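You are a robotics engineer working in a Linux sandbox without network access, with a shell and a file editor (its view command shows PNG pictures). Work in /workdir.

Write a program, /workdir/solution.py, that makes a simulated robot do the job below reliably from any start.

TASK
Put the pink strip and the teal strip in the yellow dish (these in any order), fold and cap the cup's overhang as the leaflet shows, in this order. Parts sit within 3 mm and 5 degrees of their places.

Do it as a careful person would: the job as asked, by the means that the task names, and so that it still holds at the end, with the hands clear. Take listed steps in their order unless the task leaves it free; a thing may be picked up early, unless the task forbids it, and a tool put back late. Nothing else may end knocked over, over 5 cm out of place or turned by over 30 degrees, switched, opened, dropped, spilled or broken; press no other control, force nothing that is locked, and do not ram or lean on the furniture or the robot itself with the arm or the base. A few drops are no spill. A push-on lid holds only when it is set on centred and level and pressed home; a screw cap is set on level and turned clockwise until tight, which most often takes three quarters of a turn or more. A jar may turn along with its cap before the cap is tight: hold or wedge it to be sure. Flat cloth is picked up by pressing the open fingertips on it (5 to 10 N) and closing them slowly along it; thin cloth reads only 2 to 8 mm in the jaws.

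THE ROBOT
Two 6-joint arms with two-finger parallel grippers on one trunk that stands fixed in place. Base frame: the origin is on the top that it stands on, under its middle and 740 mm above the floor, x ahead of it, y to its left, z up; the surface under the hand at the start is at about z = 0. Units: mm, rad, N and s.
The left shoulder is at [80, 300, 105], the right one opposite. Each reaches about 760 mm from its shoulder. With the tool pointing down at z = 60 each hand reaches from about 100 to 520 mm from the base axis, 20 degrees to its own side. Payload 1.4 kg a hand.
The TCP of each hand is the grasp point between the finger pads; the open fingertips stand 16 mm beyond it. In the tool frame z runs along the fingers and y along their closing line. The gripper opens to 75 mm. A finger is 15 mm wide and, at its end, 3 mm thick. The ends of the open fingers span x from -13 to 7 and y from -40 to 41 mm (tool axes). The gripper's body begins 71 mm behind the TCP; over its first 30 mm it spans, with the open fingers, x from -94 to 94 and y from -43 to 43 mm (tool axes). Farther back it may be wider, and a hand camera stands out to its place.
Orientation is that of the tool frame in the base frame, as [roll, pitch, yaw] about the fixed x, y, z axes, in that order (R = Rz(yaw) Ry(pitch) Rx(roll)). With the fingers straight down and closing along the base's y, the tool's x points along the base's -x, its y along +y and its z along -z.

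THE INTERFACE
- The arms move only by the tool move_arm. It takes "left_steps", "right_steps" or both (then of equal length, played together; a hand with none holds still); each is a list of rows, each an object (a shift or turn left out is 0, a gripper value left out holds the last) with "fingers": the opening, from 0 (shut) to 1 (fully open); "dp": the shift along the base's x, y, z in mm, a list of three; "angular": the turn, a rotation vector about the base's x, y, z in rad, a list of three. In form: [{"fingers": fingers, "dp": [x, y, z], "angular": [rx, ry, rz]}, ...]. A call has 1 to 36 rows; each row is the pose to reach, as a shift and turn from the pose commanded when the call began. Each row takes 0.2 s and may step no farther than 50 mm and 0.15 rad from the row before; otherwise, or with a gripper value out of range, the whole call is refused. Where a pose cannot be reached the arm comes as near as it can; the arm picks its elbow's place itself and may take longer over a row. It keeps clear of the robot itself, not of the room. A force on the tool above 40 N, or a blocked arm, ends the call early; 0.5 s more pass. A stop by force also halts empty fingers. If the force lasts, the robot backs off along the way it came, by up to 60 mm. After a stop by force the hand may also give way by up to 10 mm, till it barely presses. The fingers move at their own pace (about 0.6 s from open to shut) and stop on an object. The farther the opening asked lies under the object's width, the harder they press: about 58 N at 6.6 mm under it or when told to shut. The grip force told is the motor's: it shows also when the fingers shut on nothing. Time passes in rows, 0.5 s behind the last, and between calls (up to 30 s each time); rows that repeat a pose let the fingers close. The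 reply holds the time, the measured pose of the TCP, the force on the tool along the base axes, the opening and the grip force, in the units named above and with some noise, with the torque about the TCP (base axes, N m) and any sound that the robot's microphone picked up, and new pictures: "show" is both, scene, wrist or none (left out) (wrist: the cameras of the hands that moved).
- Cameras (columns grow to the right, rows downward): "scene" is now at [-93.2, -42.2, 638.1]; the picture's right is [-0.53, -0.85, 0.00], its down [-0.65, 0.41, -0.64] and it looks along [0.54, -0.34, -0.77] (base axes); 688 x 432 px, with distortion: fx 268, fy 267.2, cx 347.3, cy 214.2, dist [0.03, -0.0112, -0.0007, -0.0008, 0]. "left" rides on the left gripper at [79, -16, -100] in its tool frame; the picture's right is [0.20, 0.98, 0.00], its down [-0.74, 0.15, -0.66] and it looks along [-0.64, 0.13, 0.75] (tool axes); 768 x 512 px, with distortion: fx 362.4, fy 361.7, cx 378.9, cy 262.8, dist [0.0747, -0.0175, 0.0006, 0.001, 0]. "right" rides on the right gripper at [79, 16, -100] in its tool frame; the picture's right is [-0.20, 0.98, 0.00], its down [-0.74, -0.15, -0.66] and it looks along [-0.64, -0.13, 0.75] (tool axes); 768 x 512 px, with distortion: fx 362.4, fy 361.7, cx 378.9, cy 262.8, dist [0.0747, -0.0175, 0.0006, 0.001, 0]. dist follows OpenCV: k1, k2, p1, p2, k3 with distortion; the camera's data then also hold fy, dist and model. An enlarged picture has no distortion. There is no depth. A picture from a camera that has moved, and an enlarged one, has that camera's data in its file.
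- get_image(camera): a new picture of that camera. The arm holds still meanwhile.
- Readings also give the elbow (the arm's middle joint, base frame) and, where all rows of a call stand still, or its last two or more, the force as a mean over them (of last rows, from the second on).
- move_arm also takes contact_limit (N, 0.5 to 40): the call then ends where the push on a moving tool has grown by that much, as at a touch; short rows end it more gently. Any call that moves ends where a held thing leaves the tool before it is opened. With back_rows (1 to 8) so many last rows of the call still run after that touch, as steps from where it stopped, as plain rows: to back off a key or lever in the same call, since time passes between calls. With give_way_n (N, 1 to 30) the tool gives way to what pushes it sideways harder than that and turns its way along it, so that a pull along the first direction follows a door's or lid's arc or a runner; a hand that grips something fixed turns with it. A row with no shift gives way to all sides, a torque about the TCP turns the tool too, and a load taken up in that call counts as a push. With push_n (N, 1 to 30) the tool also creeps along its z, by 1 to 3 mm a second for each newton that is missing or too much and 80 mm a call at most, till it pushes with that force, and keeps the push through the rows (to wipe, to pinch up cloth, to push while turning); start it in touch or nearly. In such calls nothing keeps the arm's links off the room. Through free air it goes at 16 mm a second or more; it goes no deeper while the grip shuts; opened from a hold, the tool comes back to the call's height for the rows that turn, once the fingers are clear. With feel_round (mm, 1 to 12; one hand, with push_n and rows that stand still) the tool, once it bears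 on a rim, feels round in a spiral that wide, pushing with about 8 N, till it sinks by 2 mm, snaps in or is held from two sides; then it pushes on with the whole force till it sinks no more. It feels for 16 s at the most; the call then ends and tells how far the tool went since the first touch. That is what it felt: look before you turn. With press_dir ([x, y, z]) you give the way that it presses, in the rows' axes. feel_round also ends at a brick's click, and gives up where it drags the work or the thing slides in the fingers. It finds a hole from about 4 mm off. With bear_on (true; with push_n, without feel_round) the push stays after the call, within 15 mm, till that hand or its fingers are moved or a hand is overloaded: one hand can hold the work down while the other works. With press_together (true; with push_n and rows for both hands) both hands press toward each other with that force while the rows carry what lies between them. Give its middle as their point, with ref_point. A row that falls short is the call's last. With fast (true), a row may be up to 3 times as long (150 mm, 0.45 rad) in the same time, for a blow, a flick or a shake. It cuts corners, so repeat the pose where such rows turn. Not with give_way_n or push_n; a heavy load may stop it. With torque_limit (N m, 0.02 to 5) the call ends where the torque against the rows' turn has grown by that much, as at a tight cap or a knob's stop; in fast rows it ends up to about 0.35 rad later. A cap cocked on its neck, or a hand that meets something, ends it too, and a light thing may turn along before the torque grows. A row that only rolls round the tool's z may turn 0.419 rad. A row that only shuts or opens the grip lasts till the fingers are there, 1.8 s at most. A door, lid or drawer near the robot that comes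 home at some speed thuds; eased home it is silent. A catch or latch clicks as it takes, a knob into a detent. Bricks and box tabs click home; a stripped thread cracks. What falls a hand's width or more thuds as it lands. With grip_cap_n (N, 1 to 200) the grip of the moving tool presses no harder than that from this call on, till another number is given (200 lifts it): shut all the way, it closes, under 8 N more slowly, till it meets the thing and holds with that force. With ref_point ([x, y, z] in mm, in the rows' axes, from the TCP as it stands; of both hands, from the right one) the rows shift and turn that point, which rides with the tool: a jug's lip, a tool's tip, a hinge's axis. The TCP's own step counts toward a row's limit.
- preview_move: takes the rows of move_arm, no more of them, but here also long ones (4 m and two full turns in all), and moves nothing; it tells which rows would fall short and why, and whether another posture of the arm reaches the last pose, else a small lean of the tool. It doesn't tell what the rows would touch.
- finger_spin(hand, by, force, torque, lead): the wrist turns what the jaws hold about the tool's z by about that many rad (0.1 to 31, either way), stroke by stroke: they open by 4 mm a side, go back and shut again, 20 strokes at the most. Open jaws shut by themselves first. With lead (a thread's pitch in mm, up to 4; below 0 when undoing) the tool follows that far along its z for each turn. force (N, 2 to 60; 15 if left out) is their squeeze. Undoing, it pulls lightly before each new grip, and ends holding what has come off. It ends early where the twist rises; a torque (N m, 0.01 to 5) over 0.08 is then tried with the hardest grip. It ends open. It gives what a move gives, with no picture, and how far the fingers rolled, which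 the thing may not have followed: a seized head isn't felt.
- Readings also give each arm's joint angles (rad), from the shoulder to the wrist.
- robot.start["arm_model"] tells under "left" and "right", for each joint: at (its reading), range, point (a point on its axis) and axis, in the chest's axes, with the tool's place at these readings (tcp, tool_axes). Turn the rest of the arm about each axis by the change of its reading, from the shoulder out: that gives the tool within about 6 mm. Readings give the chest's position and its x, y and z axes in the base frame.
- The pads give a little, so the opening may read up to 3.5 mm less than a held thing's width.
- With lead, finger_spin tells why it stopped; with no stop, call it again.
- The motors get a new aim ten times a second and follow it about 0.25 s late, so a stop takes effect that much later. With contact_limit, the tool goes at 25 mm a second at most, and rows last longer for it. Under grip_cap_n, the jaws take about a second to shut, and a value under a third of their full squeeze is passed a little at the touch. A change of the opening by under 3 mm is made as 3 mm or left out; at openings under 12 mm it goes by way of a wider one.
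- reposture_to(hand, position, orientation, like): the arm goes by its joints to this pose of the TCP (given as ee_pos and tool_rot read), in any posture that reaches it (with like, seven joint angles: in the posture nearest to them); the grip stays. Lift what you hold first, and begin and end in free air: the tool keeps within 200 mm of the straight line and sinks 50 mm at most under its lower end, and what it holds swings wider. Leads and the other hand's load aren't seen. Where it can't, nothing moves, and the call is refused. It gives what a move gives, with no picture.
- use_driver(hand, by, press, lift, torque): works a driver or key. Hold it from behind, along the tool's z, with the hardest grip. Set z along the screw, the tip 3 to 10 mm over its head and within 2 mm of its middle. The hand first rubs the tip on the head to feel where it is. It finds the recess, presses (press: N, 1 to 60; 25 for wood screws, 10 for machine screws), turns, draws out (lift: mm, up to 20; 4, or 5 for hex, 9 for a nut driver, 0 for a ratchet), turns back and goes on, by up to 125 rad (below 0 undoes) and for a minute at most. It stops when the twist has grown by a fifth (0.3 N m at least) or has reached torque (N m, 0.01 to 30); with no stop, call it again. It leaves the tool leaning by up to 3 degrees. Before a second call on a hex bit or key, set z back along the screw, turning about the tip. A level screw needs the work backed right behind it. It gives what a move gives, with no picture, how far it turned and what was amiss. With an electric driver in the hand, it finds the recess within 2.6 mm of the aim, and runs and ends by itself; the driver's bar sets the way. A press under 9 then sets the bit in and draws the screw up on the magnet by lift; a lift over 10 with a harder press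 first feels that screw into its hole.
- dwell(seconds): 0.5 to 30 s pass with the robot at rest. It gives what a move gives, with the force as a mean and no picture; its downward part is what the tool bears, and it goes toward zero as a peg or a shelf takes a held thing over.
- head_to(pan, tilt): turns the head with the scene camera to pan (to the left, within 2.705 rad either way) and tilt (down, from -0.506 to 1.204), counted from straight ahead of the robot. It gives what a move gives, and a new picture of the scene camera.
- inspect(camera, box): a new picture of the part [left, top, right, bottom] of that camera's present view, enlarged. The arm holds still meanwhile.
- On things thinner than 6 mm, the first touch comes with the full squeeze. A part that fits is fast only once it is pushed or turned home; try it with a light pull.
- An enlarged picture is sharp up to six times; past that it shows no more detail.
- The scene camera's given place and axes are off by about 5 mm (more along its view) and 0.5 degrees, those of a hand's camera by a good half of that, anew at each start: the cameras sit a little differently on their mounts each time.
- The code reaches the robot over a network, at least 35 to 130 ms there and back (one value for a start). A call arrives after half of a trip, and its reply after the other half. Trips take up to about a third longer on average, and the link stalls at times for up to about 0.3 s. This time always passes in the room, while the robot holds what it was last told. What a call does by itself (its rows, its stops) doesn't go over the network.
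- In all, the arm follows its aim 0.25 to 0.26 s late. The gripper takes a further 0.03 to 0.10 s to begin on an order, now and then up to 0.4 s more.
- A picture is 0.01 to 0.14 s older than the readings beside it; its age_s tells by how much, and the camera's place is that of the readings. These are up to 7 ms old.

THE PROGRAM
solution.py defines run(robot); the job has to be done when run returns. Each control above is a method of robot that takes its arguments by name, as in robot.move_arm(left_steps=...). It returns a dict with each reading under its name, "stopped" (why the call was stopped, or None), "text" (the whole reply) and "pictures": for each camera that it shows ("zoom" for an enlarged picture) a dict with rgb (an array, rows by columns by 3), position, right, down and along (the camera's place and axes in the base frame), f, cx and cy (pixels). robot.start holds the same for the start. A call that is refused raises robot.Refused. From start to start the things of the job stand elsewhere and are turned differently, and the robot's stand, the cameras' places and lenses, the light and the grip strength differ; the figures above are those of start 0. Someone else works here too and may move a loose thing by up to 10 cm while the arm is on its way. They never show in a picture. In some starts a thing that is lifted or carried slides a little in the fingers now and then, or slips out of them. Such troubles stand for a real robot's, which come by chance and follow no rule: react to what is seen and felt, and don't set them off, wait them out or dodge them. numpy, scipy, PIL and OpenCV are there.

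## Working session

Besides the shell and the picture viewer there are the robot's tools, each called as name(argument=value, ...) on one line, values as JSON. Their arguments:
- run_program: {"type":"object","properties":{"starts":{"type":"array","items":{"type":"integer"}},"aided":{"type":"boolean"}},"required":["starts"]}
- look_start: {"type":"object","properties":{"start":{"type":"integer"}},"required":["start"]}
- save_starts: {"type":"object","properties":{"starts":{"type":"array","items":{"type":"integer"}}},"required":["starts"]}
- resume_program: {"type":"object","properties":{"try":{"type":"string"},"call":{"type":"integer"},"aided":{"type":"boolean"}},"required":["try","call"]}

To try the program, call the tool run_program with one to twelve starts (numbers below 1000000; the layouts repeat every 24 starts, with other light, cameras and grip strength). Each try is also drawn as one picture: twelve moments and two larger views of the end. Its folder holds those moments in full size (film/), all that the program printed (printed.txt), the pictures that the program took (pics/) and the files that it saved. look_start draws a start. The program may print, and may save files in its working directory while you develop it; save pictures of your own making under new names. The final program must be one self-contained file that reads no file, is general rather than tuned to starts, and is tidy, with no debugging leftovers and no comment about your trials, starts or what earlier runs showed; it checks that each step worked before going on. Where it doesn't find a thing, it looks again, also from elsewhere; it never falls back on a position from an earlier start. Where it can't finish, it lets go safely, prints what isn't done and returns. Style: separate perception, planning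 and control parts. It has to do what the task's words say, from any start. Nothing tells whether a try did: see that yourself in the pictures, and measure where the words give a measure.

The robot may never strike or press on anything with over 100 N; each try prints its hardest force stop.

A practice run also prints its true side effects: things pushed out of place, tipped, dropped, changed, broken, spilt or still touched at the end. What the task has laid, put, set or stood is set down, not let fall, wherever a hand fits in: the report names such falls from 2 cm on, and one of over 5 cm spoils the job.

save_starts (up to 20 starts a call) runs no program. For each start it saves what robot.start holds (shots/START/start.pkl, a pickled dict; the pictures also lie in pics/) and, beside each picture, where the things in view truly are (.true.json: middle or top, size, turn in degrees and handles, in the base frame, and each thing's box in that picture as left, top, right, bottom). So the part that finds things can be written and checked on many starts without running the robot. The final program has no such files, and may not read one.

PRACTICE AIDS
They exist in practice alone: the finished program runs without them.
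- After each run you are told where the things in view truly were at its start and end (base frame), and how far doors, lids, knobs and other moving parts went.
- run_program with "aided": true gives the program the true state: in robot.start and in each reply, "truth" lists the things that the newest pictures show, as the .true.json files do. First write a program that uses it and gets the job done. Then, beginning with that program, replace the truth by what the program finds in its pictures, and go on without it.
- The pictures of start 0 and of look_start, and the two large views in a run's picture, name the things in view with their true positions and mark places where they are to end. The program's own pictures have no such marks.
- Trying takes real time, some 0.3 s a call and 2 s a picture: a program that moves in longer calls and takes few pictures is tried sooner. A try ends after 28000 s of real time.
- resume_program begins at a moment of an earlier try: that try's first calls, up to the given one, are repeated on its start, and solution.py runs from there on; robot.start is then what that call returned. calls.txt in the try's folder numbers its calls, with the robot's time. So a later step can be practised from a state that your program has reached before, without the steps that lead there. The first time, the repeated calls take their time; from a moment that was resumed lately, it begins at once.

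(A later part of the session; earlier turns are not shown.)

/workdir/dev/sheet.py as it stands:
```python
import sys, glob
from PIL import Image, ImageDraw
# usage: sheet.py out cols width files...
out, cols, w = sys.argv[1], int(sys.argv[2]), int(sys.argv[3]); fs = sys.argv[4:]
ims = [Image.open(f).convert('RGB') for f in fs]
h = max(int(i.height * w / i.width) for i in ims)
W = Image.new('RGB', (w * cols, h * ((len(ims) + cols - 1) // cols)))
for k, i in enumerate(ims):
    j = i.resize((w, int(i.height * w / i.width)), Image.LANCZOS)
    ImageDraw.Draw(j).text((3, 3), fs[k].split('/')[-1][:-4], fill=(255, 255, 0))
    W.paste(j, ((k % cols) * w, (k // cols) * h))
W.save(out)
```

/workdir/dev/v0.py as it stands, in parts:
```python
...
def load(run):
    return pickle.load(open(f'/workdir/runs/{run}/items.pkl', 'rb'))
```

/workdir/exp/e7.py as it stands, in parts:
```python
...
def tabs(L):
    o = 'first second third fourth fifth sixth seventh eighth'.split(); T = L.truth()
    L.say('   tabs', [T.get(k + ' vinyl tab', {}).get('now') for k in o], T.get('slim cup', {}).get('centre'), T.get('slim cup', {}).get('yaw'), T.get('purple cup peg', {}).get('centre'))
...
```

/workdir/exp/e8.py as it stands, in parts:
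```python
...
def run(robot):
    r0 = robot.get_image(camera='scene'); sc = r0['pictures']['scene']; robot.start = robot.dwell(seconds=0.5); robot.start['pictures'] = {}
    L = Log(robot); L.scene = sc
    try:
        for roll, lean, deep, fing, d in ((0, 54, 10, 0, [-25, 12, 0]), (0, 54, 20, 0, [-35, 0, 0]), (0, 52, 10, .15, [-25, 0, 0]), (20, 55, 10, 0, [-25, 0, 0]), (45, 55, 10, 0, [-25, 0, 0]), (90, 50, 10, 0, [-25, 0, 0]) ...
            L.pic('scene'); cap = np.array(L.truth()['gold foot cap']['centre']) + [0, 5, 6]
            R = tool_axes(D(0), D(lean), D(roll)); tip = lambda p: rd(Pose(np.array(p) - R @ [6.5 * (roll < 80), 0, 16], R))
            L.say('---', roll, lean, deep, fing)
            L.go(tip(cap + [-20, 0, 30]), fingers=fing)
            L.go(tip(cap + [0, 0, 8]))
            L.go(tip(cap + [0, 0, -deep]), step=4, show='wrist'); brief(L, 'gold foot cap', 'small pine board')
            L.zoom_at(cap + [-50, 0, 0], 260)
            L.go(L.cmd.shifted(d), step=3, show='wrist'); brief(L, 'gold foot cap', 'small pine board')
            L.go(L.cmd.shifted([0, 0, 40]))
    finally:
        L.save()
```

```bash
cd /workdir; cut -c1-230 runs/014_start12/log.txt | awk '!/^[0-9]+ go/ || NR%1==0' | grep -v -E 'xxxx' | sed 's/small pine board/board/; s/gold foot cap/cap/' ; python3 dev/sheet.py view/a.png 3 520 $(ls runs/014_start12/pics/*zoom.png | tail -7 | head -3)
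```

```text
--- 0 54 10 0
2 go t 139.3 p [ 726.2 -268.4   64.4] err [ 0.3 -1.7 -0.4] [ 0.5 -0.1  0.2] F [2.8, -0.2, -0.5] w 0.0 41.8  
3 go t 140.4 p [ 746.9 -267.2   44.1] err [ 1.  -0.5  1.3] [ 0.5 -0.3  0.3] F [-11.5, -0.7, 0.2] w 0.0 41.7  
4 go t 141.9 p [ 752.8 -267.6   35.5] err [ 6.9 -0.9 10.7] [ 0.6 -2.4  0.1] F [-7.1, -0.9, 3.1] w 0.0 41.6  
{'cap': ([754.0, -273.0, 14.0], 90.0, 0), 'board': ([684.0, -165.0, 4.0], 12.0, 0)}
6 go t 144.6 p [ 729.4 -256.3   36.4] err [ 8.5 -1.6 11.6] [ 0.4 -2.8  0.3] F [5.0, 0.6, 3.2] w 0.0 42.0  
{'cap': ([754.0, -273.0, 14.0], 90.0, 0), 'board': ([684.0, -165.0, 4.0], 12.0, 0)}
7 go t 145.6 p [ 719.7 -256.7   62.6] err [-1.2 -2.  -2.2] [0.2 0.1 0.4] F [-3.2, -0.3, -2.5] w 0.0 41.6  
--- 0 54 20 0
9 go t 146.5 p [ 726.  -268.2   65.2] err [ 0.1 -1.5  1.4] [ 0.4 -0.3  0.1] F [-8.4, -0.7, -1.0] w 0.0 41.5  
10 go t 147.5 p [ 745.4 -267.9   42.2] err [-0.5 -1.2  0.4] [ 0.4 -0.3 -0. ] F [-9.7, -0.6, -0.7] w 0.0 41.6  
11 go t 149.5 p [ 754.5 -268.3   34.5] err [ 8.6 -1.6 20.7] [ 0.6 -3.5 -0. ] F [6.9, 0.6, 11.9] w 0.0 41.6  
{'cap': ([755.0, -275.0, 13.0], 90.0, 13), 'board': ([684.0, -165.0, 4.0], 12.0, 0)}
13 go t 152.6 p [ 730.7 -267.6   43.1] err [19.8 -0.9 29.3] [ 1.1 -6.8 -0.2] F [9.6, 0.7, 9.8] w 0.0 41.6  
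{'cap': ([737.0, -290.0, 12.0], 99.0, 12), 'board': ([668.0, -169.0, 4.0], 10.0, 0)}
14 go t 153.6 p [ 711.3 -269.5   51.4] err [ 0.4 -2.8 -2.4] [ 0.6  0.1 -0. ] F [-2.3, -0.1, -2.0] w 0.0 41.7  
--- 0 52 10 0.15
16 go t 154.9 p [ 702.  -289.7   60.3] err [-0.5 -2.  -2.8] [ 0.5 -0.1 -0.5] F [2.5, 0.2, -0.6] w 11.0 0.1  
17 go t 155.9 p [ 721.5 -289.5   40.9] err [-1.  -1.8 -0.2] [ 0.5 -0.2 -0.4] F [-11.6, -0.2, -0.8] w 11.0 0.0  
18 go t 157.5 p [ 729.9 -290.2   34.7] err [ 7.4 -2.5 11.6] [ 0.5 -2.7 -0.5] F [-8.7, 0.0, 4.5] w 11.0 0.0  
{'cap': ([731.0, -295.0, 14.0], 103.0, 1), 'board': ([662.0, -174.0, 4.0], 7.0, 0)}
20 go t 160.0 p [ 708.3 -289.6   35.6] err [10.8 -1.9 12.5] [ 0.5 -3.6 -0.3] F [5.4, 0.1, 3.2] w 11.0 0.0  
{'cap': ([731.0, -295.0, 14.0], 103.0, 1), 'board': ([662.0, -174.0, 4.0], 7.0, 0)}
21 go t 161.0 p [ 697.4 -288.8   60.6] err [-0.1 -1.1 -2.5] [ 0.4  0.1 -0.4] F [-2.3, 0.3, -3.1] w 11.0 0.1  
--- 20 55 10 0
23 go t 162.5 p [ 700.9 -293.2   61.8] err [-1.2 -3.  -1.4] [ 0.2 -0.   0. ] F [10.2, 0.7, 0.6] w 0.0 41.5  
24 go t 163.4 p [ 721.8 -292.1   42.4] err [-0.3 -1.9  1.2] [ 0.2 -0.5  0.1] F [-7.4, -0.1, 0.7] w 0.0 41.0  
25 go t 165.0 p [ 729.1 -293.1   34.9] err [ 7.  -2.9 11.7] [ 0.2 -3.   0. ] F [3.9, 0.2, 3.4] w 0.0 41.2  
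{'cap': ([731.0, -296.0, 12.0], 104.0, 12), 'board': ([662.0, -174.0, 4.0], 7.0, 0)}
27 go t 167.5 p [ 705.9 -293.4   34.7] err [ 8.8 -3.2 11.5] [ 0.1 -3.6 -0.2] F [5.0, -1.4, 2.3] w 0.0 41.6  
{'cap': ([731.0, -296.0, 12.0], 104.0, 12), 'board': ([662.0, -174.0, 4.0], 7.0, 0)}
28 go t 168.5 p [ 695.7 -293.5   62.4] err [-1.4 -3.3 -0.8] [ 0.2 -0.3 -0.1] F [-0.9, -0.5, -2.0] w 0.0 41.7  
--- 45 55 10 0
30 go t 170.2 p [ 700.3 -295.9   61.4] err [-1.6 -2.5 -1.5] [-0.  -0.2  0. ] F [-2.3, 0.7, 1.2] w 0.0 42.0  
31 go t 171.2 p [ 722.  -296.    41.5] err [ 0.1 -2.6  0.6] [ 0.  -0.3  0.1] F [-10.5, 1.2, 0.0] w 0.0 40.7  
32 go t 172.8 p [ 728.2 -295.3   34.7] err [ 6.3 -1.9 11.8] [ 0.1 -2.6  0. ] F [-7.5, 1.0, 4.0] w 0.0 41.3  
{'cap': ([731.0, -296.0, 12.0], 104.0, 12), 'board': ([662.0, -174.0, 4.0], 7.0, 0)}
34 go t 175.2 p [ 706.5 -295.8   35.8] err [ 9.6 -2.4 12.9] [ 0.2 -3.7 -0.3] F [6.6, -1.0, 1.9] w 0.0 41.8  
{'cap': ([731.0, -296.0, 12.0], 104.0, 12), 'board': ([662.0, -174.0, 4.0], 7.0, 0)}
35 go t 176.2 p [ 697.9 -296.1   60.2] err [ 1.  -2.7 -2.7] [ 0.3 -0.2 -0.3] F [2.0, 0.3, -1.8] w 0.0 41.5  
--- 90 50 10 0
37 go t 178.5 p [ 699.8 -292.8   59.4] err [-1.1 -1.7 -1.4] [ 0.1 -0.1 -0. ] F [0.1, -0.1, 0.9] w 0.0 41.4  
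38 go t 179.5 p [ 719.4 -292.4   38.2] err [-1.5 -1.3 -0.6] [ 0.1 -0.3  0.1] F [-6.5, -0.3, 0.4] w 0.0 41.5  
39 go t 181.1 p [ 726.3 -293.6   34. ] err [ 5.4 -2.5 13.2] [ 0.3 -2.9 -0. ] F [-0.3, -0.2, 3.6] w 0.0 41.3  
{'cap': ([731.0, -296.0, 14.0], 104.0, 1), 'board': ([662.0, -174.0, 4.0], 7.0, 0)}
41 go t 183.6 p [ 704.8 -292.9   34.6] err [ 8.9 -1.8 13.8] [ 0.7 -3.6 -0.3] F [5.0, 0.6, 1.2] w 0.0 41.2  
{'cap': ([729.0, -293.0, 14.0], 103.0, 1), 'board': ([662.0, -174.0, 4.0], 7.0, 0)}
42 go t 184.6 p [ 696.7 -292.4   60.2] err [ 0.8 -1.3 -0.6] [ 0.7 -0.2 -0.2] F [-1.1, -0.1, -1.8] w 0.0 41.9  
--- 90 50 4 0
44 go t 185.5 p [ 698.  -292.3   62. ] err [ 0.1 -2.2  0.2] [ 0.6 -0.4 -0.1] F [-8.3, 1.3, -1.0] w 0.0 41.9  
45 go t 186.4 p [ 717.8 -291.8   41.3] err [-0.1 -1.7  1.5] [ 0.4 -0.5 -0.2] F [-6.4, 0.7, 0.6] w 0.0 41.6  
46 go t 187.8 p [ 720.7 -292.    35. ] err [ 2.8 -1.9  7.2] [ 0.4 -1.6 -0. ] F [0.6, -0.3, 2.8] w 0.0 41.7  
{'cap': ([728.0, -294.0, 14.0], 103.0, 1), 'board': ([662.0, -174.0, 4.0], 7.0, 0)}
48 go t 190.3 p [ 697.9 -291.8   35.4] err [ 5.  -1.7  7.6] [ 0.4 -2.3 -0.2] F [4.3, -0.5, 0.7] w 0.0 41.3  
{'cap': ([727.0, -294.0, 14.0], 103.0, 0), 'board': ([662.0, -174.0, 4.0], 7.0, 0)}
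49 go t 191.3 p [ 691.9 -292.4   65.1] err [-1.  -2.3 -2.7] [ 0.4 -0.2 -0.3] F [-0.5, 0.8, -2.2] w 0.0 41.5  
```

View /workdir/view/a.png

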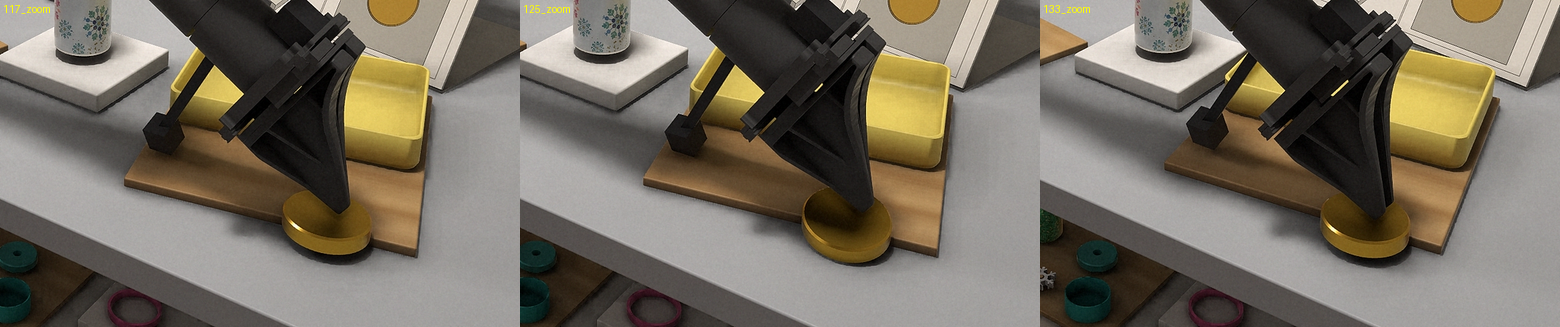

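```bash
cd /workdir
python3 dev/sheet.py view/a.png 6 260 $(for s in $(seq 0 23); do ls shots/$s/pics/*right.png; done)
```

```text
(no output)
```

View /workdir/view/a.png

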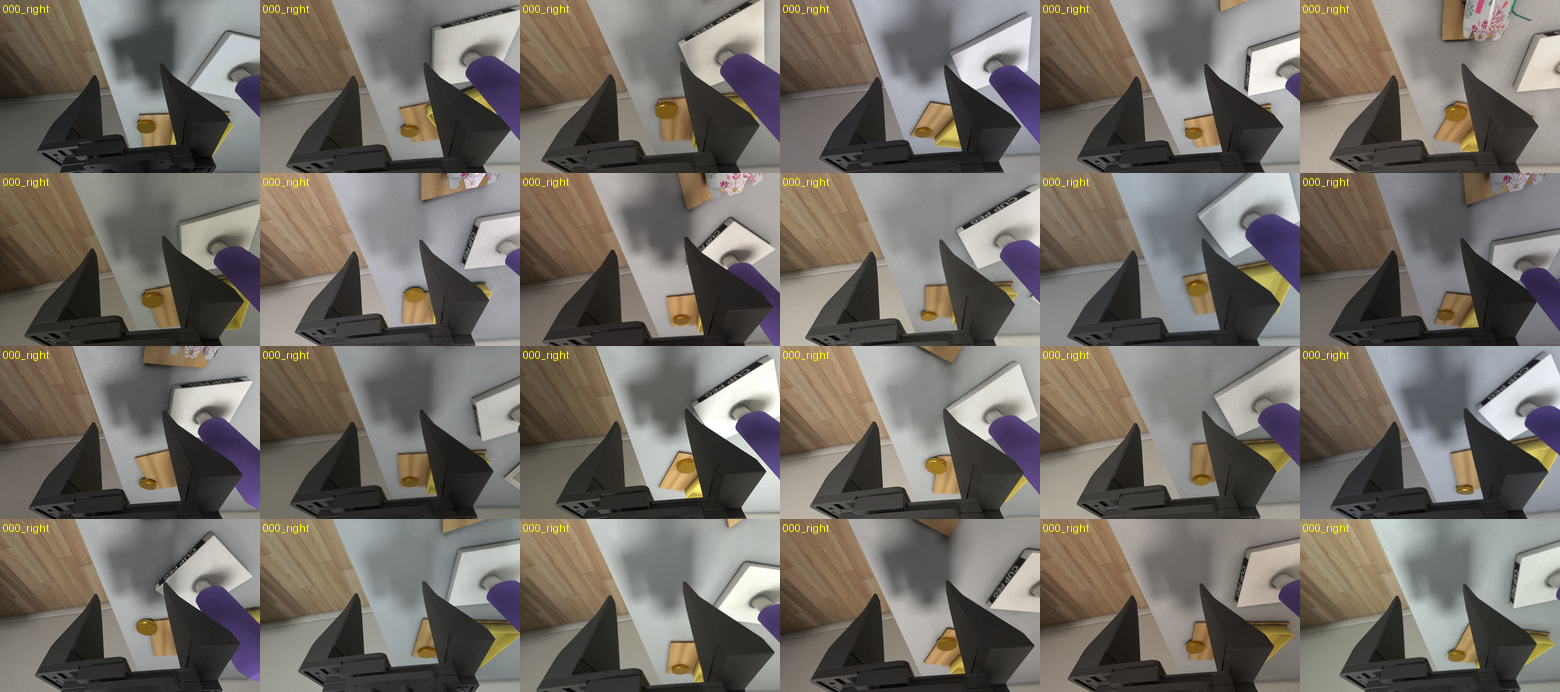

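```bash
cd /workdir; cat > src/a_geom.py <<'E'
"""Lay two strips in the dish, set the cup on its peg, fold its tabs and press its cap on.

The right arm does the job, guided by its hand camera. Units: mm, rad, N.
Parts: geometry, models, perception, planning, control, the job.
"""
import itertools

import cv2
import numpy as np
from scipy.ndimage import map_coordinates
from scipy.spatial.transform import Rotation

# ================================================================ geometry

UP = np.array([0.0, 0.0, 1.0])
DEG = np.pi / 180


def unit(v):
    v = np.asarray(v, float)
    return v / np.linalg.norm(v, axis=-1, keepdims=True)


def rot(vector):
    return Rotation.from_rotvec(vector).as_matrix()


def rotvec(matrix):
    return Rotation.from_matrix(matrix).as_rotvec()


def axis_turn(axis, angle):
    c, s = np.cos(angle), np.sin(angle)
    i, j = (axis + 1) % 3, (axis + 2) % 3
    matrix = np.eye(3)
    matrix[i, i], matrix[i, j], matrix[j, i], matrix[j, j] = c, -s, s, c
    return matrix


def turn_onto(a, b):
    """The least turn that takes direction a to direction b."""
    axis = np.cross(unit(a), unit(b))
    size = np.linalg.norm(axis)
    return rot(axis / max(size, 1e-9) * np.arctan2(size, unit(a) @ unit(b)))


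def heading(angle):
    return np.array([np.cos(angle), np.sin(angle), 0.0])


def degrees(first, last, step):
    return np.arange(first, last + step / 2, step) * DEG


class Pose:
    """A rigid frame: origin p and axes in the columns of R."""

    def __init__(self, p=(0, 0, 0), R=None):
        self.p = np.array(p, float)
        self.R = np.eye(3) if R is None else np.array(R, float)

    def __mul__(self, other):
        return Pose(self.p + self.R @ other.p, self.R @ other.R)

    def __call__(self, points):
        return np.asarray(points, float) @ self.R.T + self.p

    def inv(self):
        return Pose(-self.R.T @ self.p, self.R.T)

    def shifted(self, dp):
        return Pose(self.p + dp, self.R)

    def nudged(self, twist):
        """Shifted by twist[:3] and turned by twist[3:], both along its own axes."""
        return self * Pose(twist[:3], rot(twist[3:]))

    def towards(self, other, t):
        return Pose(self.p + t * (other.p - self.p), rot(t * rotvec(other.R @ self.R.T)) @ self.R)

    def gap(self, other):
        return np.linalg.norm(other.p - self.p), np.linalg.norm(rotvec(other.R @ self.R.T))


def placing(local, point, R):
    """The pose with axes R that has its point local at the given point."""
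    return Pose(np.asarray(point, float) - R @ local, R)


def tool_axes(azimuth, lean, roll=0.0):
    """Tool pointing down, leaned forward by lean towards azimuth, then rolled about its own z."""
    return axis_turn(2, azimuth) @ axis_turn(1, np.pi - lean) @ axis_turn(2, roll)


def ring(radius, z, count=36):
    angles = np.arange(count) * 2 * np.pi / count
    return np.c_[radius * np.cos(angles), radius * np.sin(angles), np.full(count, z)]


def corners(*spans):
    return np.array(list(itertools.product(*spans)), float)


class Solid:
    """A box, or a cylinder about z, between the corners low and high of a frame."""

    def __init__(self, pose, low, high, rounded=False):
        self.inverse = (pose * Pose(np.add(low, high) / 2)).inv()
        self.half = np.subtract(high, low) / 2
        self.rounded = rounded

    def distance(self, points):
        local = np.abs(self.inverse(points))
        over = local - self.half
        if self.rounded:
            over = np.c_[np.hypot(local[:, 0], local[:, 1]) - self.half[0], over[:, 2]]
        return np.linalg.norm(np.maximum(over, 0), axis=1) + np.minimum(over.max(axis=1), 0)


def cylinder(pose, radius, bottom, top):
    return Solid(pose, (-radius, -radius, bottom), (radius, radius, top), rounded=True)
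E
cat > src/b_kin.py <<'E'


# ================================================================ models: the right arm

ARM_BASE = np.array([60.0, -300.0, 0.0])
SHOULDER = np.array([20.0, 0.0, 105.0])
UPPER_ARM = np.array([0.0, 0.0, 264.0])
FOREARM = np.array([-60.0, 0.0, 245.3])
WRIST = np.array([0.0, 0.0, 73.9])
HAND = np.array([44.0, 0.0, 166.4])
JOINT_LOW = np.array([-2.5, -1.5, 0.30, -1.50, 0.12, -2.02])
JOINT_HIGH = np.array([2.5, 2.0, 2.95, 1.52, 3.02, 2.02])
FULL_OPENING = 75.0
FINGERTIP = np.array([6.5, 0.0, 16.0])  # the corner that is lowest when the tool leans forward
# Sections of a finger from its tip back: z, least x, thickness.
FINGER_SECTIONS = np.array([[16, -6, 2.3], [-9, -30, 7], [-52, -74, 26], [-71, -94, 26]])
CAMERA_AT = np.array([78.2, 16.5, -100.0])


def link_frames(q):
    """Frames of upper arm, forearm, wrist and tool at the joint angles q."""
    swing = axis_turn(2, q[0])
    upper = Pose(ARM_BASE + swing @ SHOULDER, swing @ axis_turn(1, q[1]))
    fore = Pose(upper(UPPER_ARM), swing @ axis_turn(1, q[1] + q[2]))
    wrist = Pose(fore(FOREARM), swing @ axis_turn(1, q[1] + q[2] + q[3]))
    axes = wrist.R @ axis_turn(0, q[4] - np.pi / 2) @ axis_turn(2, q[5])
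    return upper, fore, wrist, Pose(wrist(WRIST) + axes @ HAND, axes)


def tool_at(q):
    return link_frames(q)[3]


def joint_axes(q):
    """A point on each joint's axis, and that axis."""
    upper, fore, wrist, tool = link_frames(q)
    centre = wrist(WRIST)
    return (np.array([ARM_BASE, upper.p, fore.p, wrist.p, centre, centre]),
            np.array([UP, upper.R[:, 1], fore.R[:, 1], wrist.R[:, 1], wrist.R[:, 0], tool.R[:, 2]]))


def joints_for(tool):
    """Joint angles (elbow up, limits aside) that give this tool pose; None if it is too far."""
    centre = tool.p - tool.R @ HAND - ARM_BASE
    q0 = np.arctan2(centre[1], centre[0])
    swing = axis_turn(2, q0)
    axes = swing.T @ tool.R
    pitch = np.arctan2(axes[0, 2], axes[2, 2]) % (2 * np.pi)
    q4 = np.pi / 2 - np.arcsin(np.clip(axes[1, 2], -1, 1))
    rest = (axis_turn(1, pitch) @ axis_turn(0, q4 - np.pi / 2)).T @ axes
    span = swing.T @ centre - SHOULDER - axis_turn(1, pitch) @ WRIST
    a, b = UPPER_ARM[2], np.linalg.norm(FOREARM)
    cosine = (span @ span - a * a - b * b) / (2 * a * b)
    if abs(cosine) > 1:
        return None
    bend = np.arccos(cosine)
    q1 = np.arctan2(span[0], span[2]) - np.arctan2(b * np.sin(bend), a + b * cosine)
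    q2 = bend - np.arctan2(FOREARM[0], FOREARM[2])
    return np.array([q0, q1, q2, pitch - q1 - q2, q4, np.arctan2(rest[1, 0], rest[0, 0])])


def bearing(point):
    """The azimuth of a point as seen from the arm's base."""
    return np.arctan2(point[1] - ARM_BASE[1], point[0] - ARM_BASE[0])


def hand_pieces(opening):
    """Convex pieces of the fingers and of the gripper's body, in the tool frame."""
    pieces = [corners((-94, 8), (-46, 46), (-101, -68))]
    for side in (-1, 1):
        sections = [np.array([[6.5, 0, z], [6.5, thick, z], [x, 0, z], [x, 2.3, z], [max(x, -44), thick, z]])
                    for z, x, thick in FINGER_SECTIONS]
        pieces += [(np.vstack(pair) + [0, opening / 2, 0]) * [1, side, 1] for pair in zip(sections, sections[1:])]
    return pieces


def beads(start, end, radius, count):
    """Spheres (x, y, z, radius) along a line."""
    return np.c_[np.linspace(start, end, count), np.full(count, radius)]


def finger_spheres(opening):
    spheres = []
    for z in (15, 9, 1, -9, -22, -37, -52, -64):
        x, thick = (np.interp(-z, -FINGER_SECTIONS[:, 0], FINGER_SECTIONS[:, k]) for k in (1, 2))
        for y in (-opening / 2, opening / 2):
            outer = y + np.copysign(thick - 1, y)
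            spheres += [beads((5.5, y, z), (x + 1, y, z), 1, 2 + int(-x / 18)),
                        beads((5.5, outer, z), (max(x + 1, -44), outer, z), 1, 2 + int(-x / 30))]
    return np.vstack(spheres)


PALM_SPHERES = np.vstack([
    np.c_[corners((-86, -58, -30, -2), (-35, -12, 12, 35), (-79, -93)), np.full(32, 9)],
    beads((-44, 0, -120), (-44, 0, -166), 35, 3),
    beads((10, 5, -105), (60, 13, -102), 7, 4),
    beads(CAMERA_AT, CAMERA_AT, 16, 1)])
WRIST_SPHERES = np.vstack([beads((0, -10, 0), (0, 10, 0), 38, 2), beads((0, 0, 74), (-60, 0, 74), 36, 3)])
FOREARM_SPHERES = np.vstack([beads((0, -10, 0), (0, 10, 0), 45, 2), beads((-55, 0, 50), (-60, 0, 215), 32, 6)])
UPPER_ARM_SPHERES = beads((0, 0, 0), (0, 0, 230), 42, 7)
E
cat > /tmp/o.py <<'E'
import pickle
exec(open('/workdir/src/a_geom.py').read()); exec(open('/workdir/src/b_kin.py').read())
def cam(d):
    P=Pose(d['position'],np.array([d['right'],d['down'],d['along']]).T); K=np.array([[d['f'],0,d['cx']],[0,d.get('fy',d['f']),d['cy']],[0,0,1]])
    im=cv2.undistort(d['rgb'],K,np.array(d['dist'],float)) if 'dist' in d else d['rgb'].copy()
    return P,K,im
out=[]
for run,idx in (('012_start12',20),('012_start12',22),('014_start12',5),('012_start12',24)):
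    it=pickle.load(open(f'/workdir/runs/{run}/items.pkl','rb')); r=it[idx][2]; rr=r if 'right_ee_pos' in r else it[idx-1][2]
    q=np.array(rr['right_joint angles'])[[0,1,3,4,5,6]]; w=rr['right_gripper_width']
    for name,d in r['pictures'].items():
        P,K,im=cam(d); pr=lambda X:(lambda v:(v[:,:2]/np.maximum(v[:,2:],5)*K[[0,1],[0,1]]+K[:2,2],v[:,2]))(P.inv()(X))
        if name=='right':
            T=tool_at(q)
            for pc in hand_pieces(w): cv2.polylines(im,[cv2.convexHull(pr(T(pc))[0].astype(np.float32)).astype(np.int32)],True,(255,0,0),1)
        else:
            F=link_frames(q+[0,0,0,0,0,-4.3*DEG])
            if name=='scene': im=cv2.resize(im,None,fx=2,fy=2); K[:2]*=2
            for f,S in zip(list(F)+[F[3]],(UPPER_ARM_SPHERES,FOREARM_SPHERES,WRIST_SPHERES,PALM_SPHERES,finger_spheres(w))):
                uv,z=pr(f(S[:,:3]))
                for u,zz,rad in zip(uv,z,S[:,3]): cv2.circle(im,tuple(int(a) for a in u),int(max(1,rad*K[0,0]/zz)),(255,0,0),1)
            if name=='scene': im=im[60:760,200:1250]
        out.append(cv2.resize(im,(768,512)))
cv2.imwrite('/workdir/view/a.png',np.vstack([np.hstack(out[i:i+2]) for i in (0,2,4)])[...,::-1])
E
python3 /tmp/o.py
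```

```text
(no output)
```

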